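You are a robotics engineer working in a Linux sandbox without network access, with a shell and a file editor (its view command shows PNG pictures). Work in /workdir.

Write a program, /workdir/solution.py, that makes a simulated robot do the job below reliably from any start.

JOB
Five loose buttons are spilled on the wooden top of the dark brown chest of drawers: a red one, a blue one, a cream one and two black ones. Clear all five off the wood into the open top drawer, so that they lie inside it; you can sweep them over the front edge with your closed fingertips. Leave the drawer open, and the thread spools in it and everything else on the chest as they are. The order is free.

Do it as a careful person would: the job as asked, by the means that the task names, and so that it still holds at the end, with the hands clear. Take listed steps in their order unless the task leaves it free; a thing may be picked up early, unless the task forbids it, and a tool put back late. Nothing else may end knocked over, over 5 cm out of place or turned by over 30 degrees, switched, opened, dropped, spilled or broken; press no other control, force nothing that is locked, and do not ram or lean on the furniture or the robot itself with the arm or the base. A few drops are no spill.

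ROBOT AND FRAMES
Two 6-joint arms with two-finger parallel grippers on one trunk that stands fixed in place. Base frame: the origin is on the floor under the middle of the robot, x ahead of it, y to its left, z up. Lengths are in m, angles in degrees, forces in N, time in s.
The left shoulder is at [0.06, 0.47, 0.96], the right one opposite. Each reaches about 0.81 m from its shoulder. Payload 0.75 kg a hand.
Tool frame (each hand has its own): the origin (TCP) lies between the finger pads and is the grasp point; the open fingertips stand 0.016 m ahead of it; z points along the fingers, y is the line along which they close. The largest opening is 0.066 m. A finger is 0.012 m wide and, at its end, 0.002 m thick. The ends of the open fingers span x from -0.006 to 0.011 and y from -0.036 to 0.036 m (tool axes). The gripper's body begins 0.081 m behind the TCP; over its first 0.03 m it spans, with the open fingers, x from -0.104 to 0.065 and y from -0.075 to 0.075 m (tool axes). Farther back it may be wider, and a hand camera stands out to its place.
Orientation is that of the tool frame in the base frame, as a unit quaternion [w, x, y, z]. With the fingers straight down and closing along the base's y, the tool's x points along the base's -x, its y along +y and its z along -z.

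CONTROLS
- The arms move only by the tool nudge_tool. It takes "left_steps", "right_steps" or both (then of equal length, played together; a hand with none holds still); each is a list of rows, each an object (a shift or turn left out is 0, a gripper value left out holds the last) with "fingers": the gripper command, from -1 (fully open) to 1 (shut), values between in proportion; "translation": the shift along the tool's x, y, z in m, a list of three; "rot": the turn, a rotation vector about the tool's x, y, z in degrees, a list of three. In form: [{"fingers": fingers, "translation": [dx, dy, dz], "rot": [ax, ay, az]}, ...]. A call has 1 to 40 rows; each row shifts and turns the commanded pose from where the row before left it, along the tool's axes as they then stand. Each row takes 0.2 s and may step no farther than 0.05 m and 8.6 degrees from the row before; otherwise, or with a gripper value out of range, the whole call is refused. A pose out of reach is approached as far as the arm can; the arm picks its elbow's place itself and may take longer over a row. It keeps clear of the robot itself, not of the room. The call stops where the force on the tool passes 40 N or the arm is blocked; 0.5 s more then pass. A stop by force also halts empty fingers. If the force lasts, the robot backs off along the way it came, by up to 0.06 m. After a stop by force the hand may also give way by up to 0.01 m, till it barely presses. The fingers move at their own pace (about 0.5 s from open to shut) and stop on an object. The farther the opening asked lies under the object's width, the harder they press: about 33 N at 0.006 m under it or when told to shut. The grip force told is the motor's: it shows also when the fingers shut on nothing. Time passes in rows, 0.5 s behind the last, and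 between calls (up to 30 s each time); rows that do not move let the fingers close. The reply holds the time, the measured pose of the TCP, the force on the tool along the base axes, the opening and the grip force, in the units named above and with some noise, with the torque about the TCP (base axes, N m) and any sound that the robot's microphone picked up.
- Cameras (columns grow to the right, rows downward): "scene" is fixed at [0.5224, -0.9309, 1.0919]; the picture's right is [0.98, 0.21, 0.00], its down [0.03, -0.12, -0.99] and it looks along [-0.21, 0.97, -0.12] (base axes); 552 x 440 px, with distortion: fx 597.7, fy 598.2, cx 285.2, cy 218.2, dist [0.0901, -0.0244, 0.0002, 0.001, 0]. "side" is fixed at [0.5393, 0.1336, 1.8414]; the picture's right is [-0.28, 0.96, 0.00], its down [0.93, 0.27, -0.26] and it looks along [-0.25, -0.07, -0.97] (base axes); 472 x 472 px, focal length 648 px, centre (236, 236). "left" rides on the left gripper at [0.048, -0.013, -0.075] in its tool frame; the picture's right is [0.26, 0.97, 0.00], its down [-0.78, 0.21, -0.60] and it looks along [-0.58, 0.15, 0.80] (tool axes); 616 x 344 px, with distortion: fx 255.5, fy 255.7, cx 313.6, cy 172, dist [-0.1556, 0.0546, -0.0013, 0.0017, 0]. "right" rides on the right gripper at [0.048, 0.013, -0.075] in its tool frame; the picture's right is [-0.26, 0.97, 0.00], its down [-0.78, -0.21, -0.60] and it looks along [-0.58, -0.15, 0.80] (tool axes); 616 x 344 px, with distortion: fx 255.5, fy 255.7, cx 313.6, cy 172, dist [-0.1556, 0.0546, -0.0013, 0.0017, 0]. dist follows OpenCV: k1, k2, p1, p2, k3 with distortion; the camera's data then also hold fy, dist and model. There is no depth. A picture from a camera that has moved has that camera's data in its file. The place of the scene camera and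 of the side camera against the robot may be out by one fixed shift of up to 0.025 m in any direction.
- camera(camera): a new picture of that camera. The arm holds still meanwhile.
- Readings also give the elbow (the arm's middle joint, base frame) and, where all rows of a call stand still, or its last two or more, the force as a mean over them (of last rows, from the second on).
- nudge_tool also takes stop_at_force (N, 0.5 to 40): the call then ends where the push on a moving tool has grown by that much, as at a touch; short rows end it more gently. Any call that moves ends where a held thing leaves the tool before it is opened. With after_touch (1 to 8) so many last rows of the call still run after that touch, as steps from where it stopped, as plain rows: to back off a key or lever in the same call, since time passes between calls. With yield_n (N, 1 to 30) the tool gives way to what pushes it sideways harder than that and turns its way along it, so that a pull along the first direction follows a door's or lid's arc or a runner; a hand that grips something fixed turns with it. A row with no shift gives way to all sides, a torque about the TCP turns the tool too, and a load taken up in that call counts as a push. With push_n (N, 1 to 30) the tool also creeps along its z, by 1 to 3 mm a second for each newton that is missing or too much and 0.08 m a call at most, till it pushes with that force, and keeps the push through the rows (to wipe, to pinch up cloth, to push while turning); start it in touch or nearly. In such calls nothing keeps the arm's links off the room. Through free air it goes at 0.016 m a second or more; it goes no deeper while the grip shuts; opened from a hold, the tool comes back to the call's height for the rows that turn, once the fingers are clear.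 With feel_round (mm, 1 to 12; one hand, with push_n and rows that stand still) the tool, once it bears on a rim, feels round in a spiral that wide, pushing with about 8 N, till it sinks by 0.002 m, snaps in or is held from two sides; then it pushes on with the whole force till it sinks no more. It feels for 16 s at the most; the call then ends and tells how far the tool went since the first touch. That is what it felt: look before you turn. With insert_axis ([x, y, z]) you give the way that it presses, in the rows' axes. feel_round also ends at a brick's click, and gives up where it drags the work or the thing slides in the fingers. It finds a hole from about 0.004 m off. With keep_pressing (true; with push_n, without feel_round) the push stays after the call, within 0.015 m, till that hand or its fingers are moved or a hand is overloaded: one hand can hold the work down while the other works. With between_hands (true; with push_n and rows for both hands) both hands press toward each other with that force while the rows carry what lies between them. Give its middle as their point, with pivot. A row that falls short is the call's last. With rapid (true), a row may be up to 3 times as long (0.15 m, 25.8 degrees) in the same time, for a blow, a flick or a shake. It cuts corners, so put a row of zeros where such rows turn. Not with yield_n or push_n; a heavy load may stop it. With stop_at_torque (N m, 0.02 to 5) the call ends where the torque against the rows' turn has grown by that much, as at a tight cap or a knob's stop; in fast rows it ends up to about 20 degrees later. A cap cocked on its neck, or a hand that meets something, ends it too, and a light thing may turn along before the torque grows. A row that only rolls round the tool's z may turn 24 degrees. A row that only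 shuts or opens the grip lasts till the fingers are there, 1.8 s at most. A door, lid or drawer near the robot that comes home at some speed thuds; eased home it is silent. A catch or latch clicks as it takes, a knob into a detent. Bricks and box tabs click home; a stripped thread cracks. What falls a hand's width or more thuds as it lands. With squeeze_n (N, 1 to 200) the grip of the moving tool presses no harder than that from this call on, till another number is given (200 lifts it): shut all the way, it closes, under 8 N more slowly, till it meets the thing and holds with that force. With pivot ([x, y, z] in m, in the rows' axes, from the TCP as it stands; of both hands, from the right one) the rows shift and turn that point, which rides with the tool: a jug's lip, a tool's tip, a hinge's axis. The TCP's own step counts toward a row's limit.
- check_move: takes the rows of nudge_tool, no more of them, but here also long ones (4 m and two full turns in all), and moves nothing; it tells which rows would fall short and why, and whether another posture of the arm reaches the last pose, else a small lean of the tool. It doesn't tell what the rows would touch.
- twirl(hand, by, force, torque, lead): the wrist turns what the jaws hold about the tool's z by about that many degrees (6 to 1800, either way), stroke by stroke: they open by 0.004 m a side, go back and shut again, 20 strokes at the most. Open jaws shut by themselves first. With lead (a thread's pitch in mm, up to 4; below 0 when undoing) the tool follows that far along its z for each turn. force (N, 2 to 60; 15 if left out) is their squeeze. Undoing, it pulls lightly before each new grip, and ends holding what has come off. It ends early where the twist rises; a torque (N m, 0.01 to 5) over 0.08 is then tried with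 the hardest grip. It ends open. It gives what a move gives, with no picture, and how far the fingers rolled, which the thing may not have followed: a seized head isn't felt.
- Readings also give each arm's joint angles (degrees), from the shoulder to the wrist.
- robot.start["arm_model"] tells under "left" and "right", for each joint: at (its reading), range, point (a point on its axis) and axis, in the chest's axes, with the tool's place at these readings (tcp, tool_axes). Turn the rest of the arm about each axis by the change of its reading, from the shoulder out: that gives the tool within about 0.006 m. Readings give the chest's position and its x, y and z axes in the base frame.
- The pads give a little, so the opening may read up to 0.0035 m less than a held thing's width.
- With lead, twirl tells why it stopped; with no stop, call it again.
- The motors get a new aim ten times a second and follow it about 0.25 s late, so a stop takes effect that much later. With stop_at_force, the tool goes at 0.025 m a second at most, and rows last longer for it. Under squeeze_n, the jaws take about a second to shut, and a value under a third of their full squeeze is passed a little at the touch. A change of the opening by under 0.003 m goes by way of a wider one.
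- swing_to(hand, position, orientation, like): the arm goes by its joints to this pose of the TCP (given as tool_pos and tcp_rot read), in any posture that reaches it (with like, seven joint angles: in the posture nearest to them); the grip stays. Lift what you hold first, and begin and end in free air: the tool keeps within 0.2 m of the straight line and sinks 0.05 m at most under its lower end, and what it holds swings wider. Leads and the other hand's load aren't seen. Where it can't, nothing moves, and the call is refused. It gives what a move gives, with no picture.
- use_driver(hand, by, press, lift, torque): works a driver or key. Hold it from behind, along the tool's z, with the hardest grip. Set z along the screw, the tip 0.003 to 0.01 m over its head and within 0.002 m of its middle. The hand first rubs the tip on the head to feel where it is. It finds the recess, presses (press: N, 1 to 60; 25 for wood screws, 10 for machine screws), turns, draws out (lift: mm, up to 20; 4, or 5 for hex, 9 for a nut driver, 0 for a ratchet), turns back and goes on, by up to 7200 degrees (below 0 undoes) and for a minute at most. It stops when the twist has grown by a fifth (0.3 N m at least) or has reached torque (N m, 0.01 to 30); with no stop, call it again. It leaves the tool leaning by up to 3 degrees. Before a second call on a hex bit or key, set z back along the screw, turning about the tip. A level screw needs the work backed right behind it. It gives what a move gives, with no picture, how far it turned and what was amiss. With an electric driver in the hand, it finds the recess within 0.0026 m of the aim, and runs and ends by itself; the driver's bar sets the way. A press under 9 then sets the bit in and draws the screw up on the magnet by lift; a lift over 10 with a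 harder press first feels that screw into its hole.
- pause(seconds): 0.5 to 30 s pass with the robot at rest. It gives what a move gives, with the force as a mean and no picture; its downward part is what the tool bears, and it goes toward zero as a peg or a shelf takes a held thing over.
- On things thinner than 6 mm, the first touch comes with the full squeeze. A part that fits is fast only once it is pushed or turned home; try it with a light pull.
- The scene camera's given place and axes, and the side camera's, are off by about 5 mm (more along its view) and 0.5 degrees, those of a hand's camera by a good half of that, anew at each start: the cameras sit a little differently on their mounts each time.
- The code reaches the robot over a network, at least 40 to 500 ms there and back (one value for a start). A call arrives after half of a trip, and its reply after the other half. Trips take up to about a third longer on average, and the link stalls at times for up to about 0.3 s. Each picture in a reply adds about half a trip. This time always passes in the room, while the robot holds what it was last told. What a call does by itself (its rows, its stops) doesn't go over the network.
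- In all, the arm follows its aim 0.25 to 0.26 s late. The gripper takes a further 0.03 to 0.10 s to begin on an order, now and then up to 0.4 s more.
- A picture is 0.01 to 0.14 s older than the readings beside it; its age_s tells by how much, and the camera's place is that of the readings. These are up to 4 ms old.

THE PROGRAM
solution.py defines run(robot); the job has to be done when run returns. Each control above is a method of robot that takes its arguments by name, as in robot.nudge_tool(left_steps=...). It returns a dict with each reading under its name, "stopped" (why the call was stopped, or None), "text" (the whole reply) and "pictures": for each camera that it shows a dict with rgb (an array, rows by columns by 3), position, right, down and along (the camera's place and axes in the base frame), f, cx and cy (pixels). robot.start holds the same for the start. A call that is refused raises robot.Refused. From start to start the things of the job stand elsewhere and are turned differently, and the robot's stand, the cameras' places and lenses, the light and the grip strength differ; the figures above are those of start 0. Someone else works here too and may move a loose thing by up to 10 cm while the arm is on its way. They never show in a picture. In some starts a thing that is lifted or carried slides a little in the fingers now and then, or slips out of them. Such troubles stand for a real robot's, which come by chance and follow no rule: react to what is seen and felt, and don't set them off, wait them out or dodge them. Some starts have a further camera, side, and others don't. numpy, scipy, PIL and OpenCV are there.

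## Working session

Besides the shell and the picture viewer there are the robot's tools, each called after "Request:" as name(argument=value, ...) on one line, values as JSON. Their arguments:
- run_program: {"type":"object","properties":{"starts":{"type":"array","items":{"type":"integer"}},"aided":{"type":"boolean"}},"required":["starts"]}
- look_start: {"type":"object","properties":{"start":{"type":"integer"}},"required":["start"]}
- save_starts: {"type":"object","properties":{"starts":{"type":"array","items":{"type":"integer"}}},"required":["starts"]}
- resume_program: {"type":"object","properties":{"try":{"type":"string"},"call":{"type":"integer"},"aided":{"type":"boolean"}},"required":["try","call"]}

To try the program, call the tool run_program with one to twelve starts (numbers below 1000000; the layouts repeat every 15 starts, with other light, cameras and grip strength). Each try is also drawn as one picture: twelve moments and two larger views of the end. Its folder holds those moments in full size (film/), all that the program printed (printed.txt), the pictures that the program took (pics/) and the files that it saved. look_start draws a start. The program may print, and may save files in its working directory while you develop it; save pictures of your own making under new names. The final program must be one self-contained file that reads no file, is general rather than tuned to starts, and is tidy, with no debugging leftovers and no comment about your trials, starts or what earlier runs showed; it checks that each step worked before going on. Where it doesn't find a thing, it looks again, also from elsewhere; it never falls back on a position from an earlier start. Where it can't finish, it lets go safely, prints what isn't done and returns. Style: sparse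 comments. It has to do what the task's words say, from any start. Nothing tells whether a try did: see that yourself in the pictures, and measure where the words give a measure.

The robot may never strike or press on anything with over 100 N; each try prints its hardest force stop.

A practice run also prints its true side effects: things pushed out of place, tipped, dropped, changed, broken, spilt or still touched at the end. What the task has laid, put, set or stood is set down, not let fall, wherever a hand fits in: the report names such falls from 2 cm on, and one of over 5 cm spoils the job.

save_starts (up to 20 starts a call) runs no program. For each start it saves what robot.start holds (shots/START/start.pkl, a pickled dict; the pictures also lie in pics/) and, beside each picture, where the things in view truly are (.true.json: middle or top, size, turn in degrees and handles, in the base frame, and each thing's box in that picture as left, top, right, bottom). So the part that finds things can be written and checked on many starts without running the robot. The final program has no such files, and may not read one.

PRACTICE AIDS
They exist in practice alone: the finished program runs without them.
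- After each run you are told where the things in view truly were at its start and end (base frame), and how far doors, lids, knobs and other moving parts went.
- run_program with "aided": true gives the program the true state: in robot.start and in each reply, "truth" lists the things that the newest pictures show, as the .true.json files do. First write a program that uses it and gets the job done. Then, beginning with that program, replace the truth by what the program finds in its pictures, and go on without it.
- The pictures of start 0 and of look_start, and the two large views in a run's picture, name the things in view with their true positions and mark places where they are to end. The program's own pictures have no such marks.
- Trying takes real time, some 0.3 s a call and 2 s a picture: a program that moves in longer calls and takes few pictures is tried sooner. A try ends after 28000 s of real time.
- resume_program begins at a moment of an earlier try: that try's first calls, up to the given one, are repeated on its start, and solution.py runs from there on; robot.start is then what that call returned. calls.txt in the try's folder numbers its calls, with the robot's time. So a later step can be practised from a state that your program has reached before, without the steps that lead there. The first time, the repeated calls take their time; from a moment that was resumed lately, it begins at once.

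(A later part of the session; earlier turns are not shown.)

Request:
run_program(starts=[0,1,17,3,4,5,6,9,10,11,12,13], aided=true)

```text
start 0: the program ran to its end; ended at 37 s after 31 calls; force stops 0; side effects: none; picture: runs/006_start0/film.png
truly, at the start (base frame, m): button middle [0.427, -0.089, 0.862], turned 151.0 degrees; top chest drawer inside top [0.427, 0.0, 0.643], turned -90.0 degrees; button middle [0.482, 0.1, 0.862], turned -56.0 degrees; button middle [0.485, -0.094, 0.862], turned -110.0 degrees; button middle [0.409, 0.101, 0.862], turned -102.0 degrees; button middle [0.479, 0.263, 0.862], turned -5.0 degrees; yellow rag middle [0.493, -0.242, 0.863], its own corners [[0.404, -0.17, 0.863], [0.422, -0.327, 0.863], [0.578, -0.312, 0.866], [0.561, -0.156, 0.863]], 100% lying open; kettle switch middle [0.523, 0.213, 0.898], turned to 0.0 degrees (shut 0.0, open 14.0); lid middle [0.65, -0.12, 0.974], turned -90.0 degrees; kettle lid middle [0.621, 0.265, 1.075], turned to -0.0 degrees (shut 0.0, open 82.0); yerba jar middle [0.65, -0.12, 0.919], turned -90.0 degrees; top chest drawer middle [0.364, 0.0, 0.691], slid to 0.18 (shut 0.0, open 0.343); kettle middle [0.62, 0.237, 0.974], turned -90.0 degrees; thread spool middle [0.367, -0.17, 0.665], turned -120.0 degrees; thread spool middle [0.457, -0.06, 0.665], turned 78.0 degrees; mug middle [0.68, 0.032, 0.907], turned -90.0 degrees
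truly, at the end (base frame, m): button middle [0.427, -0.089, 0.862], turned 151.0 degrees; top chest drawer inside top [0.427, 0.0, 0.643], turned -90.0 degrees; button middle [0.482, 0.1, 0.862], turned -56.0 degrees; button middle [0.485, -0.094, 0.862], turned -110.0 degrees; button middle [0.409, 0.101, 0.862], turned -102.0 degrees; button middle [0.479, 0.263, 0.862], turned -5.0 degrees; yellow rag middle [0.493, -0.242, 0.863], its own corners [[0.404, -0.17, 0.863], [0.422, -0.327, 0.863], [0.578, -0.312, 0.866], [0.561, -0.156, 0.863]], 100% lying open; kettle lid middle [0.621, 0.265, 1.075], turned to -0.0 degrees (shut 0.0, open 82.0); kettle switch middle [0.523, 0.213, 0.898], turned to 0.0 degrees (shut 0.0, open 14.0)
truly, parts that move: kettle switch turns from 0 (shut) to 14 (open) degrees: 0 at the start, 0 to 0 on the way, 0 at the end; kettle lid turns from 0 (shut) to 82 (open) degrees: -0 at the start, -0 to -0 on the way, -0 at the end; top chest drawer slides from 0 (shut) to 343 (open) mm: 180 at the start, 180 to 180 on the way, 180 at the end; desk lamp switch slides from 0 (shut) to 2 (open) mm: -0 at the start, -0 to -0 on the way, -0 at the end

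start 1: the program ran to its end; ended at 36 s after 31 calls; force stops 0; side effects: none; picture: runs/006_start1/film.png
truly, at the start (base frame, m): button middle [0.449, -0.022, 0.862], turned 164.0 degrees; top chest drawer inside top [0.427, 0.05, 0.643], turned -90.0 degrees; button middle [0.474, -0.058, 0.862], turned 13.0 degrees; button middle [0.517, 0.1, 0.862], turned 49.0 degrees; button middle [0.477, 0.0, 0.862], turned -109.0 degrees; button middle [0.478, 0.111, 0.862], turned 128.0 degrees; yellow rag middle [0.493, -0.192, 0.863], its own corners [[0.404, -0.12, 0.863], [0.422, -0.277, 0.863], [0.578, -0.262, 0.866], [0.561, -0.106, 0.863]], 100% lying open; kettle switch middle [0.523, 0.263, 0.898], turned to 0.0 degrees (shut 0.0, open 14.0); lid middle [0.65, -0.07, 0.974], turned -90.0 degrees; yerba jar middle [0.65, -0.07, 0.919], turned -90.0 degrees; kettle middle [0.62, 0.287, 0.974], turned -90.0 degrees; top chest drawer middle [0.364, 0.05, 0.691], slid to 0.18 (shut 0.0, open 0.343); kettle lid middle [0.621, 0.315, 1.075], turned to -0.0 degrees (shut 0.0, open 82.0); thread spool middle [0.367, -0.12, 0.665], turned -120.0 degrees; mug middle [0.68, 0.082, 0.907], turned -90.0 degrees; kettle base middle [0.62, 0.318, 0.871], turned -90.0 degrees
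truly, at the end (base frame, m): button middle [0.449, -0.022, 0.862], turned 164.0 degrees; top chest drawer inside top [0.427, 0.05, 0.643], turned -90.0 degrees; button middle [0.474, -0.058, 0.862], turned 13.0 degrees; button middle [0.517, 0.1, 0.862], turned 49.0 degrees; button middle [0.477, 0.0, 0.862], turned -109.0 degrees; button middle [0.478, 0.111, 0.862], turned 128.0 degrees; kettle switch middle [0.523, 0.263, 0.898], turned to 0.0 degrees (shut 0.0, open 14.0); kettle lid middle [0.621, 0.315, 1.075], turned to -0.0 degrees (shut 0.0, open 82.0); yellow rag middle [0.493, -0.192, 0.863], its own corners [[0.404, -0.12, 0.863], [0.422, -0.277, 0.863], [0.578, -0.262, 0.866], [0.561, -0.106, 0.863]], 100% lying open; kettle middle [0.62, 0.287, 0.974], turned -90.0 degrees
truly, parts that move: kettle switch turns from 0 (shut) to 14 (open) degrees: 0 at the start, 0 to 0 on the way, 0 at the end; top chest drawer slides from 0 (shut) to 343 (open) mm: 180 at the start, 180 to 180 on the way, 180 at the end; kettle lid turns from 0 (shut) to 82 (open) degrees: -0 at the start, -0 to -0 on the way, -0 at the end; desk lamp switch slides from 0 (shut) to 2 (open) mm: -0 at the start, -0 to -0 on the way, -0 at the end

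start 17: the program ran to its end; ended at 35 s after 31 calls; force stops 0; side effects: none; picture: runs/006_start17/film.png
truly, at the start (base frame, m): button middle [0.476, -0.086, 0.862], turned 156.0 degrees; top chest drawer inside top [0.427, 0.05, 0.643], turned -90.0 degrees; button middle [0.399, -0.015, 0.862], turned 146.0 degrees; button middle [0.464, 0.016, 0.862], turned -42.0 degrees; button middle [0.425, 0.059, 0.862], turned -177.0 degrees; button middle [0.569, 0.185, 0.862], turned 32.0 degrees; kettle switch middle [0.523, 0.263, 0.898], turned to 0.0 degrees (shut 0.0, open 14.0); yellow rag middle [0.493, -0.192, 0.863], its own corners [[0.404, -0.12, 0.863], [0.422, -0.277, 0.863], [0.578, -0.262, 0.866], [0.561, -0.106, 0.863]], 100% lying open; kettle lid middle [0.621, 0.315, 1.075], turned to -0.0 degrees (shut 0.0, open 82.0); kettle middle [0.62, 0.287, 0.974], turned -90.0 degrees; kettle base middle [0.62, 0.318, 0.871], turned -90.0 degrees; lid middle [0.65, -0.07, 0.974], turned -90.0 degrees; yerba jar middle [0.65, -0.07, 0.919], turned -90.0 degrees; mug middle [0.68, 0.082, 0.907], turned -90.0 degrees; thread spool middle [0.367, -0.12, 0.665], turned -120.0 degrees; thread spool middle [0.387, 0.26, 0.665], turned 95.0 degrees
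truly, at the end (base frame, m): button middle [0.476, -0.086, 0.862], turned 156.0 degrees; top chest drawer inside top [0.427, 0.05, 0.643], turned -90.0 degrees; button middle [0.399, -0.015, 0.862], turned 146.0 degrees; button middle [0.464, 0.016, 0.862], turned -42.0 degrees; button middle [0.425, 0.059, 0.862], turned -177.0 degrees; button middle [0.569, 0.185, 0.862], turned 32.0 degrees; kettle switch middle [0.523, 0.263, 0.898], turned to 0.0 degrees (shut 0.0, open 14.0); kettle lid middle [0.621, 0.315, 1.075], turned to -0.0 degrees (shut 0.0, open 82.0); kettle middle [0.62, 0.287, 0.974], turned -90.0 degrees; yellow rag middle [0.493, -0.192, 0.863], its own corners [[0.404, -0.12, 0.863], [0.422, -0.277, 0.863], [0.578, -0.262, 0.866], [0.561, -0.106, 0.863]], 100% lying open
truly, parts that move: kettle switch turns from 0 (shut) to 14 (open) degrees: 0 at the start, 0 to 0 on the way, 0 at the end; kettle lid turns from 0 (shut) to 82 (open) degrees: -0 at the start, -0 to -0 on the way, -0 at the end; top chest drawer slides from 0 (shut) to 343 (open) mm: 180 at the start, 180 to 180 on the way, 180 at the end; desk lamp switch slides from 0 (shut) to 2 (open) mm: -0 at the start, -0 to -0 on the way, -0 at the end

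start 3: the program ran to its end; ended at 34 s after 31 calls; force stops 0; side effects: none; picture: runs/006_start3/film.png
truly, at the start (base frame, m): button middle [0.562, -0.07, 0.862], turned 136.0 degrees; top chest drawer inside top [0.427, 0.0, 0.643], turned -90.0 degrees; button middle [0.526, -0.026, 0.862], turned -131.0 degrees; button middle [0.506, 0.078, 0.862], turned -61.0 degrees; button middle [0.408, 0.082, 0.862], turned 122.0 degrees; button middle [0.456, 0.176, 0.862], turned -34.0 degrees; kettle switch middle [0.523, 0.213, 0.898], turned to 0.0 degrees (shut 0.0, open 14.0); yellow rag middle [0.493, -0.242, 0.863], its own corners [[0.404, -0.17, 0.863], [0.422, -0.327, 0.863], [0.578, -0.312, 0.866], [0.561, -0.156, 0.863]], 100% lying open; kettle middle [0.62, 0.237, 0.974], turned -90.0 degrees; kettle lid middle [0.621, 0.265, 1.075], turned to -0.0 degrees (shut 0.0, open 82.0); kettle base middle [0.62, 0.268, 0.871], turned -90.0 degrees; lid middle [0.65, -0.12, 0.974], turned -90.0 degrees; yerba jar middle [0.65, -0.12, 0.919], turned -90.0 degrees; mug middle [0.68, 0.032, 0.907], turned -90.0 degrees; top chest drawer middle [0.364, 0.0, 0.691], slid to 0.18 (shut 0.0, open 0.343); thread spool middle [0.387, 0.21, 0.665], turned 95.0 degrees
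truly, at the end (base frame, m): button middle [0.562, -0.07, 0.862], turned 136.0 degrees; top chest drawer inside top [0.427, 0.0, 0.643], turned -90.0 degrees; button middle [0.526, -0.026, 0.862], turned -131.0 degrees; button middle [0.506, 0.078, 0.862], turned -61.0 degrees; button middle [0.408, 0.082, 0.862], turned 122.0 degrees; button middle [0.456, 0.176, 0.862], turned -34.0 degrees; yellow rag middle [0.493, -0.242, 0.863], its own corners [[0.404, -0.17, 0.863], [0.422, -0.327, 0.863], [0.578, -0.312, 0.866], [0.561, -0.156, 0.863]], 100% lying open; kettle lid middle [0.621, 0.265, 1.075], turned to -0.0 degrees (shut 0.0, open 82.0); kettle switch middle [0.523, 0.213, 0.898], turned to 0.0 degrees (shut 0.0, open 14.0)
truly, parts that move: kettle switch turns from 0 (shut) to 14 (open) degrees: 0 at the start, 0 to 0 on the way, 0 at the end; kettle lid turns from 0 (shut) to 82 (open) degrees: -0 at the start, -0 to -0 on the way, -0 at the end; top chest drawer slides from 0 (shut) to 343 (open) mm: 180 at the start, 180 to 180 on the way, 180 at the end; desk lamp switch slides from 0 (shut) to 2 (open) mm: -0 at the start, -0 to -0 on the way, -0 at the end

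start 4: the program ran to its end; ended at 48 s after 31 calls; force stops 0; side effects: none; picture: runs/006_start4/film.png
truly, at the start (base frame, m): button middle [0.535, -0.029, 0.862], turned 143.0 degrees; top chest drawer inside top [0.427, 0.1, 0.643], turned -90.0 degrees; button middle [0.525, 0.162, 0.862], turned 14.0 degrees; button middle [0.403, 0.226, 0.862], turned 57.0 degrees; button middle [0.491, 0.228, 0.862], turned -85.0 degrees; button middle [0.457, 0.334, 0.862], turned 58.0 degrees; kettle lid middle [0.621, 0.364, 1.075], turned to -0.0 degrees (shut 0.0, open 82.0); kettle switch middle [0.524, 0.312, 0.898], turned to 0.0 degrees (shut 0.0, open 14.0); kettle middle [0.62, 0.336, 0.974], turned -90.0 degrees; yellow rag middle [0.493, -0.142, 0.863], its own corners [[0.404, -0.07, 0.863], [0.422, -0.227, 0.863], [0.578, -0.212, 0.866], [0.561, -0.056, 0.863]], 100% lying open; kettle base middle [0.62, 0.368, 0.871], turned -90.0 degrees; lid middle [0.65, -0.02, 0.974], turned -90.0 degrees; yerba jar middle [0.65, -0.02, 0.919], turned -90.0 degrees; top chest drawer middle [0.364, 0.1, 0.691], slid to 0.18 (shut 0.0, open 0.343); thread spool middle [0.367, -0.07, 0.665], turned -120.0 degrees; thread spool middle [0.457, 0.04, 0.665], turned 78.0 degrees
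truly, at the end (base frame, m): button middle [0.535, -0.029, 0.862], turned 143.0 degrees; top chest drawer inside top [0.427, 0.1, 0.643], turned -90.0 degrees; button middle [0.525, 0.162, 0.862], turned 14.0 degrees; button middle [0.403, 0.226, 0.862], turned 57.0 degrees; button middle [0.491, 0.228, 0.862], turned -85.0 degrees; button middle [0.457, 0.334, 0.862], turned 58.0 degrees; kettle switch middle [0.524, 0.312, 0.898], turned to 0.0 degrees (shut 0.0, open 14.0); kettle lid middle [0.621, 0.364, 1.075], turned to -0.0 degrees (shut 0.0, open 82.0); kettle middle [0.62, 0.336, 0.974], turned -90.0 degrees; kettle base middle [0.62, 0.368, 0.871], turned -90.0 degrees
truly, parts that move: kettle lid turns from 0 (shut) to 82 (open) degrees: -0 at the start, -0 to -0 on the way, -0 at the end; kettle switch turns from 0 (shut) to 14 (open) degrees: 0 at the start, 0 to 0 on the way, 0 at the end; top chest drawer slides from 0 (shut) to 343 (open) mm: 180 at the start, 180 to 180 on the way, 180 at the end; desk lamp switch slides from 0 (shut) to 2 (open) mm: -0 at the start, -0 to -0 on the way, -0 at the end

start 5: the program ran to its end; ended at 40 s after 31 calls; force stops 0; side effects: none; picture: runs/006_start5/film.png
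truly, at the start (base frame, m): button middle [0.512, 0.052, 0.862], turned -142.0 degrees; top chest drawer inside top [0.477, 0.05, 0.643], turned -90.0 degrees; button middle [0.504, -0.058, 0.862], turned -161.0 degrees; button middle [0.576, 0.129, 0.862], turned -128.0 degrees; button middle [0.528, 0.279, 0.862], turned 27.0 degrees; button middle [0.54, 0.204, 0.862], turned 48.0 degrees; yellow rag middle [0.543, -0.192, 0.863], its own corners [[0.454, -0.12, 0.863], [0.472, -0.277, 0.863], [0.628, -0.262, 0.866], [0.611, -0.106, 0.863]], 100% lying open; top chest drawer middle [0.414, 0.05, 0.691], slid to 0.18 (shut 0.0, open 0.343); lid middle [0.7, -0.07, 0.974], turned -90.0 degrees; yerba jar middle [0.7, -0.07, 0.919], turned -90.0 degrees; thread spool middle [0.417, -0.12, 0.665], turned -120.0 degrees; kettle switch middle [0.574, 0.262, 0.898], turned to 0.0 degrees (shut 0.0, open 14.0); thread spool middle [0.507, -0.01, 0.665], turned 78.0 degrees; mug middle [0.73, 0.082, 0.907], turned -90.0 degrees; kettle lid middle [0.671, 0.314, 1.075], turned to -0.0 degrees (shut 0.0, open 82.0)
truly, at the end (base frame, m): button middle [0.512, 0.052, 0.862], turned -142.0 degrees; top chest drawer inside top [0.477, 0.05, 0.643], turned -90.0 degrees; button middle [0.504, -0.058, 0.862], turned -161.0 degrees; button middle [0.576, 0.129, 0.862], turned -128.0 degrees; button middle [0.528, 0.279, 0.862], turned 27.0 degrees; button middle [0.54, 0.204, 0.862], turned 48.0 degrees; kettle switch middle [0.574, 0.262, 0.898], turned to 0.0 degrees (shut 0.0, open 14.0); kettle lid middle [0.671, 0.314, 1.075], turned to -0.0 degrees (shut 0.0, open 82.0)
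truly, parts that move: top chest drawer slides from 0 (shut) to 343 (open) mm: 180 at the start, 180 to 180 on the way, 180 at the end; kettle switch turns from 0 (shut) to 14 (open) degrees: 0 at the start, 0 to 0 on the way, 0 at the end; kettle lid turns from 0 (shut) to 82 (open) degrees: -0 at the start, -0 to -0 on the way, -0 at the end; desk lamp switch slides from 0 (shut) to 2 (open) mm: -0 at the start, -0 to -0 on the way, -0 at the end

start 6: the program ran to its end; ended at 36 s after 31 calls; force stops 0; side effects: none; picture: runs/006_start6/film.png
truly, at the start (base frame, m): button middle [0.431, -0.047, 0.862], turned -171.0 degrees; top chest drawer inside top [0.427, 0.05, 0.643], turned -90.0 degrees; button middle [0.554, -0.069, 0.862], turned 173.0 degrees; button middle [0.463, 0.167, 0.862], turned 27.0 degrees; button middle [0.459, 0.04, 0.862], turned 41.0 degrees; button middle [0.448, 0.307, 0.862], turned -153.0 degrees; kettle switch middle [0.523, 0.263, 0.898], turned to 0.0 degrees (shut 0.0, open 14.0); kettle lid middle [0.621, 0.315, 1.075], turned to -0.0 degrees (shut 0.0, open 82.0); kettle middle [0.62, 0.287, 0.974], turned -90.0 degrees; yellow rag middle [0.493, -0.192, 0.863], its own corners [[0.404, -0.12, 0.863], [0.422, -0.277, 0.863], [0.578, -0.262, 0.866], [0.561, -0.106, 0.863]], 100% lying open; kettle base middle [0.62, 0.318, 0.871], turned -90.0 degrees; lid middle [0.65, -0.07, 0.974], turned -90.0 degrees; yerba jar middle [0.65, -0.07, 0.919], turned -90.0 degrees; thread spool middle [0.367, -0.12, 0.665], turned -120.0 degrees; top chest drawer middle [0.364, 0.05, 0.691], slid to 0.18 (shut 0.0, open 0.343); mug middle [0.68, 0.082, 0.907], turned -90.0 degrees
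truly, at the end (base frame, m): button middle [0.431, -0.047, 0.862], turned -171.0 degrees; top chest drawer inside top [0.427, 0.05, 0.643], turned -90.0 degrees; button middle [0.554, -0.069, 0.862], turned 173.0 degrees; button middle [0.463, 0.167, 0.862], turned 27.0 degrees; button middle [0.459, 0.04, 0.862], turned 41.0 degrees; button middle [0.448, 0.307, 0.862], turned -153.0 degrees; kettle switch middle [0.523, 0.263, 0.898], turned to 0.0 degrees (shut 0.0, open 14.0); kettle lid middle [0.621, 0.315, 1.075], turned to -0.0 degrees (shut 0.0, open 82.0); kettle middle [0.62, 0.287, 0.974], turned -90.0 degrees; yellow rag middle [0.493, -0.192, 0.863], its own corners [[0.404, -0.12, 0.863], [0.422, -0.277, 0.863], [0.578, -0.262, 0.866], [0.561, -0.106, 0.863]], 100% lying open
truly, parts that move: kettle switch turns from 0 (shut) to 14 (open) degrees: 0 at the start, 0 to 0 on the way, 0 at the end; kettle lid turns from 0 (shut) to 82 (open) degrees: -0 at the start, -0 to -0 on the way, -0 at the end; top chest drawer slides from 0 (shut) to 343 (open) mm: 180 at the start, 180 to 180 on the way, 180 at the end; desk lamp switch slides from 0 (shut) to 2 (open) mm: -0 at the start, -0 to -0 on the way, -0 at the end

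start 9: the program ran to its end; ended at 39 s after 31 calls; force stops 0; side effects: none; picture: runs/006_start9/film.png
truly, at the start (base frame, m): button middle [0.559, -0.054, 0.862], turned -91.0 degrees; top chest drawer inside top [0.427, 0.05, 0.643], turned -90.0 degrees; button middle [0.534, 0.139, 0.862], turned 51.0 degrees; button middle [0.527, 0.019, 0.862], turned -173.0 degrees; button middle [0.451, 0.159, 0.862], turned 47.0 degrees; button middle [0.485, 0.11, 0.862], turned -1.0 degrees; kettle switch middle [0.523, 0.263, 0.898], turned to 0.0 degrees (shut 0.0, open 14.0); kettle lid middle [0.621, 0.315, 1.075], turned to -0.0 degrees (shut 0.0, open 82.0); kettle middle [0.62, 0.287, 0.974], turned -90.0 degrees; kettle base middle [0.62, 0.318, 0.871], turned -90.0 degrees; mug middle [0.68, 0.082, 0.907], turned -90.0 degrees; thread spool middle [0.387, 0.26, 0.665], turned 95.0 degrees; top chest drawer middle [0.364, 0.05, 0.691], slid to 0.18 (shut 0.0, open 0.343); lid middle [0.65, -0.07, 0.974], turned -90.0 degrees
truly, at the end (base frame, m): button middle [0.559, -0.054, 0.862], turned -91.0 degrees; top chest drawer inside top [0.427, 0.05, 0.643], turned -90.0 degrees; button middle [0.534, 0.139, 0.862], turned 51.0 degrees; button middle [0.527, 0.019, 0.862], turned -173.0 degrees; button middle [0.451, 0.159, 0.862], turned 47.0 degrees; button middle [0.485, 0.11, 0.862], turned -1.0 degrees; kettle switch middle [0.523, 0.263, 0.898], turned to 0.0 degrees (shut 0.0, open 14.0); kettle lid middle [0.621, 0.315, 1.075], turned to -0.0 degrees (shut 0.0, open 82.0); kettle middle [0.62, 0.287, 0.974], turned -90.0 degrees; yellow rag middle [0.493, -0.192, 0.863], its own corners [[0.404, -0.12, 0.863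], [0.422, -0.277, 0.863], [0.578, -0.262, 0.866], [0.561, -0.106, 0.863]], 100% lying open
truly, parts that move: kettle switch turns from 0 (shut) to 14 (open) degrees: 0 at the start, 0 to 0 on the way, 0 at the end; kettle lid turns from 0 (shut) to 82 (open) degrees: -0 at the start, -0 to -0 on the way, -0 at the end; top chest drawer slides from 0 (shut) to 343 (open) mm: 180 at the start, 180 to 180 on the way, 180 at the end; desk lamp switch slides from 0 (shut) to 2 (open) mm: -0 at the start, -0 to -0 on the way, -0 at the end

start 10: the program ran to its end; ended at 35 s after 31 calls; force stops 0; side effects: none; picture: runs/006_start10/film.png
truly, at the start (base frame, m): button middle [0.509, -0.015, 0.862], turned -176.0 degrees; top chest drawer inside top [0.427, 0.1, 0.643], turned -90.0 degrees; button middle [0.403, 0.013, 0.862], turned 14.0 degrees; button middle [0.449, 0.212, 0.862], turned 150.0 degrees; button middle [0.466, 0.259, 0.862], turned 176.0 degrees; button middle [0.478, 0.342, 0.862], turned -91.0 degrees; kettle lid middle [0.621, 0.364, 1.075], turned to -0.0 degrees (shut 0.0, open 82.0); kettle switch middle [0.524, 0.312, 0.898], turned to 0.0 degrees (shut 0.0, open 14.0); kettle middle [0.62, 0.336, 0.974], turned -90.0 degrees; kettle base middle [0.62, 0.368, 0.871], turned -90.0 degrees; thread spool middle [0.387, 0.31, 0.665], turned 95.0 degrees; mug middle [0.68, 0.132, 0.907], turned -90.0 degrees
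truly, at the end (base frame, m): button middle [0.509, -0.015, 0.862], turned -176.0 degrees; top chest drawer inside top [0.427, 0.1, 0.643], turned -90.0 degrees; button middle [0.403, 0.013, 0.862], turned 14.0 degrees; button middle [0.449, 0.212, 0.862], turned 150.0 degrees; button middle [0.466, 0.259, 0.862], turned 176.0 degrees; button middle [0.478, 0.342, 0.862], turned -91.0 degrees; kettle switch middle [0.524, 0.312, 0.898], turned to 0.0 degrees (shut 0.0, open 14.0); kettle lid middle [0.621, 0.364, 1.075], turned to -0.0 degrees (shut 0.0, open 82.0); kettle middle [0.62, 0.336, 0.974], turned -90.0 degrees; kettle base middle [0.62, 0.368, 0.871], turned -90.0 degrees
truly, parts that move: kettle lid turns from 0 (shut) to 82 (open) degrees: -0 at the start, -0 to -0 on the way, -0 at the end; kettle switch turns from 0 (shut) to 14 (open) degrees: 0 at the start, 0 to 0 on the way, 0 at the end; top chest drawer slides from 0 (shut) to 343 (open) mm: 180 at the start, 180 to 180 on the way, 180 at the end; desk lamp switch slides from 0 (shut) to 2 (open) mm: -0 at the start, -0 to -0 on the way, -0 at the end

start 11: the program ran to its end; ended at 41 s after 31 calls; force stops 0; side effects: none; picture: runs/006_start11/film.png
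truly, at the start (base frame, m): button middle [0.495, 0.019, 0.862], turned -150.0 degrees; top chest drawer inside top [0.427, 0.1, 0.643], turned -90.0 degrees; button middle [0.419, -0.021, 0.862], turned -40.0 degrees; button middle [0.451, 0.184, 0.862], turned -173.0 degrees; button middle [0.608, 0.134, 0.862], turned -79.0 degrees; button middle [0.503, 0.323, 0.862], turned 42.0 degrees; yellow rag middle [0.493, -0.142, 0.863], its own corners [[0.404, -0.07, 0.863], [0.422, -0.227, 0.863], [0.578, -0.212, 0.866], [0.561, -0.056, 0.863]], 100% lying open; lid middle [0.65, -0.02, 0.974], turned -90.0 degrees; kettle switch middle [0.523, 0.313, 0.898], turned to 0.0 degrees (shut 0.0, open 14.0); kettle lid middle [0.621, 0.365, 1.075], turned to -0.0 degrees (shut 0.0, open 82.0); yerba jar middle [0.65, -0.02, 0.919], turned -90.0 degrees; kettle middle [0.62, 0.337, 0.974], turned -90.0 degrees; thread spool middle [0.367, -0.07, 0.665], turned -120.0 degrees; top chest drawer middle [0.364, 0.1, 0.691], slid to 0.18 (shut 0.0, open 0.343); thread spool middle [0.457, 0.04, 0.665], turned 78.0 degrees; mug middle [0.68, 0.132, 0.907], turned -90.0 degrees
truly, at the end (base frame, m): button middle [0.495, 0.019, 0.862], turned -150.0 degrees; top chest drawer inside top [0.427, 0.1, 0.643], turned -90.0 degrees; button middle [0.419, -0.021, 0.862], turned -40.0 degrees; button middle [0.451, 0.184, 0.862], turned -173.0 degrees; button middle [0.608, 0.134, 0.862], turned -79.0 degrees; button middle [0.503, 0.323, 0.862], turned 42.0 degrees; kettle switch middle [0.523, 0.313, 0.898], turned to 0.0 degrees (shut 0.0, open 14.0); kettle lid middle [0.621, 0.365, 1.075], turned to -0.0 degrees (shut 0.0, open 82.0); kettle middle [0.62, 0.337, 0.974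], turned -90.0 degrees; kettle base middle [0.62, 0.368, 0.871], turned -90.0 degrees
truly, parts that move: kettle switch turns from 0 (shut) to 14 (open) degrees: 0 at the start, 0 to 0 on the way, 0 at the end; kettle lid turns from 0 (shut) to 82 (open) degrees: -0 at the start, -0 to -0 on the way, -0 at the end; top chest drawer slides from 0 (shut) to 343 (open) mm: 180 at the start, 180 to 180 on the way, 180 at the end; desk lamp switch slides from 0 (shut) to 2 (open) mm: -0 at the start, -0 to -0 on the way, -0 at the end

start 12: the program ran to its end; ended at 35 s after 31 calls; force stops 0; side effects: none; picture: runs/006_start12/film.png
truly, at the start (base frame, m): button middle [0.53, 0.107, 0.862], turned 172.0 degrees; top chest drawer inside top [0.477, 0.1, 0.643], turned -90.0 degrees; button middle [0.485, 0.169, 0.862], turned -66.0 degrees; button middle [0.499, 0.084, 0.862], turned -121.0 degrees; button middle [0.511, 0.219, 0.862], turned -14.0 degrees; button middle [0.526, 0.14, 0.862], turned -146.0 degrees; yellow rag middle [0.543, -0.142, 0.863], its own corners [[0.454, -0.07, 0.863], [0.472, -0.227, 0.863], [0.628, -0.212, 0.866], [0.611, -0.056, 0.863]], 100% lying open; kettle lid middle [0.671, 0.364, 1.075], turned to -0.0 degrees (shut 0.0, open 82.0); kettle switch middle [0.574, 0.312, 0.898], turned to 0.0 degrees (shut 0.0, open 14.0); kettle middle [0.67, 0.336, 0.974], turned -90.0 degrees; lid middle [0.7, -0.02, 0.974], turned -90.0 degrees; thread spool middle [0.417, -0.07, 0.665], turned -120.0 degrees; yerba jar middle [0.7, -0.02, 0.919], turned -90.0 degrees; top chest drawer middle [0.414, 0.1, 0.691], slid to 0.18 (shut 0.0, open 0.343); kettle base middle [0.67, 0.368, 0.871], turned -90.0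 degrees; thread spool middle [0.507, 0.04, 0.665], turned 78.0 degrees
truly, at the end (base frame, m): button middle [0.53, 0.107, 0.862], turned 172.0 degrees; top chest drawer inside top [0.477, 0.1, 0.643], turned -90.0 degrees; button middle [0.485, 0.169, 0.862], turned -66.0 degrees; button middle [0.499, 0.084, 0.862], turned -121.0 degrees; button middle [0.511, 0.219, 0.862], turned -14.0 degrees; button middle [0.526, 0.14, 0.862], turned -146.0 degrees; kettle switch middle [0.574, 0.312, 0.898], turned to 0.0 degrees (shut 0.0, open 14.0); kettle lid middle [0.671, 0.364, 1.075], turned to -0.0 degrees (shut 0.0, open 82.0)
truly, parts that move: kettle lid turns from 0 (shut) to 82 (open) degrees: -0 at the start, -0 to -0 on the way, -0 at the end; kettle switch turns from 0 (shut) to 14 (open) degrees: 0 at the start, 0 to 0 on the way, 0 at the end; top chest drawer slides from 0 (shut) to 343 (open) mm: 180 at the start, 180 to 180 on the way, 180 at the end; desk lamp switch slides from 0 (shut) to 2 (open) mm: -0 at the start, -0 to -0 on the way, -0 at the end

start 13: the program ran to its end; ended at 35 s after 31 calls; force stops 0; side effects: none; picture: runs/006_start13/film.png
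truly, at the start (base frame, m): button middle [0.516, -0.15, 0.862], turned 109.0 degrees; top chest drawer inside top [0.427, -0.15, 0.643], turned -90.0 degrees; button middle [0.603, -0.202, 0.862], turned 76.0 degrees; button middle [0.455, -0.211, 0.862], turned 19.0 degrees; button middle [0.598, -0.112, 0.862], turned -95.0 degrees; button middle [0.491, 0.055, 0.862], turned 85.0 degrees; kettle switch middle [0.523, 0.062, 0.898], turned to 0.0 degrees (shut 0.0, open 14.0); kettle middle [0.62, 0.086, 0.974], turned -90.0 degrees; kettle lid middle [0.621, 0.114, 1.075], turned to -0.0 degrees (shut 0.0, open 82.0); kettle base middle [0.62, 0.118, 0.871], turned -90.0 degrees; yellow rag middle [0.493, -0.392, 0.863], its own corners [[0.404, -0.32, 0.863], [0.422, -0.477, 0.863], [0.577, -0.462, 0.866], [0.561, -0.306, 0.863]], 100% lying open; lid middle [0.65, -0.27, 0.974], turned -90.0 degrees; thread spool middle [0.387, 0.06, 0.665], turned 95.0 degrees; top chest drawer middle [0.364, -0.15, 0.691], slid to 0.18 (shut 0.0, open 0.343); mug middle [0.68, -0.118, 0.907], turned -90.0 degrees; yerba jar middle [0.65, -0.27, 0.919], turned -90.0 degrees
truly, at the end (base frame, m): button middle [0.516, -0.15, 0.862], turned 109.0 degrees; top chest drawer inside top [0.427, -0.15, 0.643], turned -90.0 degrees; button middle [0.603, -0.202, 0.862], turned 76.0 degrees; button middle [0.455, -0.211, 0.862], turned 19.0 degrees; button middle [0.598, -0.112, 0.862], turned -95.0 degrees; button middle [0.491, 0.055, 0.862], turned 85.0 degrees; yellow rag middle [0.493, -0.392, 0.863], its own corners [[0.404, -0.32, 0.863], [0.422, -0.477, 0.863], [0.577, -0.462, 0.866], [0.561, -0.306, 0.863]], 100% lying open
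truly, parts that move: kettle switch turns from 0 (shut) to 14 (open) degrees: 0 at the start, 0 to 0 on the way, 0 at the end; kettle lid turns from 0 (shut) to 82 (open) degrees: -0 at the start, -0 to -0 on the way, -0 at the end; top chest drawer slides from 0 (shut) to 343 (open) mm: 180 at the start, 180 to 180 on the way, 180 at the end; desk lamp switch slides from 0 (shut) to 2 (open) mm: -0 at the start, -0 to -0 on the way, -0 at the end
```

```bash
cd /workdir && ls && cat src/a_motion.py && cat solution.py | tail -60
```

```text
dev.py
e1.py
e2.py
e3.py
e4.py
e5.py
head.py
m_left.png
m_right.png
m_scene.png
m_side.png
mont.py
pics
runs
shots
solution.py
src
start0
sum.py
v.png
vp.py
"""Sweeps five buttons off the top of the chest into its open drawer with the closed fingertips."""
import cv2
import numpy as np
from scipy import ndimage as ndi
from scipy.optimize import least_squares
from scipy.spatial.transform import Rotation as Rot

UP = np.array([0.0, 0.0, 1.0])
DOWN = np.diag([-1.0, 1.0, -1.0])
TIP = np.array([0.003, 0.0, 0.016])        # middle of the closed fingers' end, tool frame
PLAY = np.radians([0.25, 0.95, 0.5, 0.25, 0.3, 0.25])   # how far friction holds each joint back
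LOWEST = np.radians([-120, -60, 22, -80, 20, -166])
HIGHEST = np.radians([120, 74, 155, 80, 121, 166])
OPEN, SHUT = -1, 1


class Trouble(Exception):
    pass


# ---------------------------------------------------------------- arms

def turn(axis, angle):
    c, s = np.cos(angle), np.sin(angle)
    i, j = (axis + 1) % 3, (axis + 2) % 3
    m = np.zeros(np.shape(angle) + (3, 3))
    m[..., axis, axis] = 1
    m[..., i, i], m[..., i, j], m[..., j, i], m[..., j, j] = c, -s, s, c
    return m


def unit(v):
    return v / np.linalg.norm(v)


def upright(yaw=0.0, lean=0.0):
    return turn(2, np.radians(yaw)) @ turn(1, -np.radians(lean)) @ DOWN


class Arm:
    """One arm. Places are those of the fingertip; joints are counted from the stretched-out arm."""

    def __init__(self, robot, side):
        self.robot, self.side = robot, side
        self.sign = 1 if side == "left" else -1
        model = robot.start["arm_model"][side]
        shoulder, elbow, wrist = np.array(model["point"])[[1, 3, 5]]
        self.shoulder = shoulder + robot.start["chest position"]
        self.links = np.linalg.norm([elbow - shoulder, wrist - elbow, model["tcp"] - wrist], axis=1)
        self.fingers = OPEN
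        self.heard = ""
        self.twist = np.zeros(3)
        self.read(robot.start)
        self.take_up()

    def fk(self, q):
        upper = turn(2, q[..., 0]) @ turn(1, q[..., 1])
        fore = upper @ turn(1, q[..., 2])
        tool = fore @ turn(2, q[..., 3]) @ turn(1, q[..., 4]) @ turn(2, q[..., 5])
        reach = np.stack([upper[..., 2], fore[..., 2], tool[..., 2]], -1) @ self.links
        return self.shoulder + reach + tool @ TIP, tool

    def ik(self, tip, axes):
        a, b, c = self.links
        w = tip - axes @ (TIP + c * UP) - self.shoulder
        base = np.arctan2(w[..., 1], w[..., 0])
        elbow = np.arccos(np.clip(((w * w).sum(-1) - a * a - b * b) / (2 * a * b), -1, 1))
        lift = (np.arctan2(np.hypot(w[..., 0], w[..., 1]), w[..., 2])
                - np.arctan2(b * np.sin(elbow), a + b * np.cos(elbow)))
        m = np.swapaxes(turn(2, base) @ turn(1, lift + elbow), -1, -2) @ axes
        return np.stack([base, lift, elbow, np.arctan2(m[..., 1, 2], m[..., 0, 2]),
                         np.arccos(np.clip(m[..., 2, 2], -1, 1)), np.arctan2(m[..., 2, 1], -m[..., 2, 0])], -1)

    def read(self, reply):
        w, x, y, z = reply[self.side + "_tcp_rot"]
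        self.axes = Rot.from_quat([x, y, z, w]).as_matrix()
        self.tip = reply[self.side + "_tool_pos"] + self.axes @ TIP
        self.q = self.ik(self.tip, self.axes)
        self.width = reply[self.side + "_gripper_width"]
        self.heard += str(reply.get("heard", ""))

    def take_up(self):
        self.aim, self.drive, self.bias = self.q.copy(), np.zeros(6), np.zeros(6)

    def skew(self, q, twist=None):
        """Rotation from the hand's axes as read to its true axes; it rides with the wrist."""
        wrist = self.fk(q)[1] @ turn(2, -q[5])
        return Rot.from_rotvec(wrist @ (self.twist if twist is None else twist)).as_matrix()

    def follow(self, path, free=True, rest=1, start=None):
        """Runs through the joint angles of path, one row each, with the joints' friction fed forward."""
        last = self.q if start is None else start
        for first in range(0, len(path), 16):
            rows = []
            for q in path[first:first + 16]:
                self.drive = np.clip(self.drive + (q - last) / np.radians(0.1), -1, 1)
                rows += self.rows_to(q + PLAY * self.drive - self.bias)
                last = q
            rows += [{"fingers": self.fingers}] * rest
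            reply = self.robot.nudge_tool(**{self.side + "_steps": rows})
            self.read(reply)
            short = [k for k in reply if "out of reach" in k]
            if reply["stopped"] or short:
                self.take_up()
                raise Trouble(f"{self.side} arm halted: {reply['stopped'] or reply[short[0]]}")
        if free:
            self.bias = self.q - self.aim + PLAY * self.drive

    def rows_to(self, aim):
        (p0, r0), (p1, r1) = self.fk(self.aim), self.fk(aim)
        shift = (p1 - r1 @ TIP) - (p0 - r0 @ TIP)
        rot = Rot.from_matrix(r0.T @ r1).as_rotvec()
        n = int(max(np.linalg.norm(shift) / 0.048, np.degrees(np.linalg.norm(rot)) / 8.4)) + 1
        self.aim = aim
        return [{"fingers": self.fingers, "rot": np.degrees(rot / n).tolist(),
                 "translation": ((r0 @ Rot.from_rotvec(rot * k / n).as_matrix()).T @ shift / n).tolist()}
                for k in range(n)]

    def line(self, tip, axes, step=0.025):
        rot = Rot.from_matrix(axes @ self.axes.T).as_rotvec()
        n = int(max(np.linalg.norm(tip - self.tip) / step, np.degrees(np.linalg.norm(rot)) / 6)) + 1
        s = np.arange(1, n + 1)[:, None] / n
        return self.ik(self.tip + s * (tip - self.tip), Rot.from_rotvec(s * rot).as_matrix() @ self.axes)

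    def arc(self, q0, q1):
        n = int(max(np.linalg.norm(self.fk(q1)[0] - self.fk(q0)[0]) / 0.03, np.degrees(abs(q1 - q0).max()) / 7)) + 1
        return q0 + np.arange(1, n + 1)[:, None] / n * (q1 - q0)

    def go(self, tip, axes=None, step=0.025):
        self.follow(self.line(np.asarray(tip, float), self.axes if axes is None else axes, step))

    def grip(self, fingers):
        if fingers != self.fingers:
            self.fingers = fingers
            self.read(self.robot.nudge_tool(**{self.side + "_steps": [{"fingers": fingers}] * 4}))

    def home(self):
        return self.ik(self.shoulder + [0.2, 0.0, 0.12], DOWN)

    def shot(self):
        return self.robot.camera(camera=self.side)["pictures"][self.side]


def in_range(q):
    return ((q > LOWEST) & (q < HIGHEST)).all(-1)
            self.bias = self.q - self.aim + PLAY * self.drive

    def rows_to(self, aim):
        (p0, r0), (p1, r1) = self.fk(self.aim), self.fk(aim)
        shift = (p1 - r1 @ TIP) - (p0 - r0 @ TIP)
        rot = Rot.from_matrix(r0.T @ r1).as_rotvec()
        n = int(max(np.linalg.norm(shift) / 0.048, np.degrees(np.linalg.norm(rot)) / 8.4)) + 1
        self.aim = aim
        return [{"fingers": self.fingers, "rot": np.degrees(rot / n).tolist(),
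                 "translation": ((r0 @ Rot.from_rotvec(rot * k / n).as_matrix()).T @ shift / n).tolist()}
                for k in range(n)]

    def line(self, tip, axes, step=0.025):
        rot = Rot.from_matrix(axes @ self.axes.T).as_rotvec()
        n = int(max(np.linalg.norm(tip - self.tip) / step, np.degrees(np.linalg.norm(rot)) / 6)) + 1
        s = np.arange(1, n + 1)[:, None] / n
        return self.ik(self.tip + s * (tip - self.tip), Rot.from_rotvec(s * rot).as_matrix() @ self.axes)

    def arc(self, q0, q1):
        n = int(max(np.linalg.norm(self.fk(q1)[0] - self.fk(q0)[0]) / 0.03, np.degrees(abs(q1 - q0).max()) / 7)) + 1
        return q0 + np.arange(1, n + 1)[:, None] / n * (q1 - q0)

    def go(self, tip, axes=None, step=0.025):
        self.follow(self.line(np.asarray(tip, float), self.axes if axes is None else axes, step))

    def grip(self, fingers):
        if fingers != self.fingers:
            self.fingers = fingers
            self.read(self.robot.nudge_tool(**{self.side + "_steps": [{"fingers": fingers}] * 4}))

    def home(self):
        return self.ik(self.shoulder + [0.2, 0.0, 0.12], DOWN)

    def shot(self):
        return self.robot.camera(camera=self.side)["pictures"][self.side]


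def in_range(q):
    return ((q > LOWEST) & (q < HIGHEST)).all(-1)
import pickle
def run(robot):
    LOG=[];np.set_printoptions(precision=2,suppress=True)
    T={t['name']:t for t in robot.start['truth']}
    edge=T['top chest drawer inside']['top'][0]-.047
    A=[Arm(robot,s) for s in('left','right')]
    out=open('motion.txt','w')
    for a in A:
        a.go([min(a.tip[0],.3),a.tip[1],1.08],DOWN);a.follow(a.arc(a.q,a.home()))
    for a in A:
        s=a.sign
        for x,y,z,yaw in[(.3,.36,1.1,0),(.3,.22,1.1,0),(.3,.1,1.08,-15),(edge-.03,.1,.99,-20),(edge-.03,.25,.99,0),(edge-.03,.4,.99,0)]:
            p=np.array([x,y*s,z]);R=upright(yaw*s,5)
            a.follow(a.arc(a.q,a.ik(p,R)))
            print(a.side,(a.tip-p)*1e3,np.degrees(a.bias),file=out)
            pic=a.shot();LOG.append(dict(side=a.side,pic=pic,tip=a.tip,axes=a.axes,q=a.q,width=a.width))
        a.follow(a.arc(a.q,a.home()))
    d=robot.camera(camera='side')
    out.close()
    st={k:v for k,v in robot.start.items() if k!='pictures'}
    pickle.dump(dict(views=LOG,start=st,truth=d['truth']+robot.start['truth'],side=d['pictures']['side']),open('survey.pkl','wb'))
```

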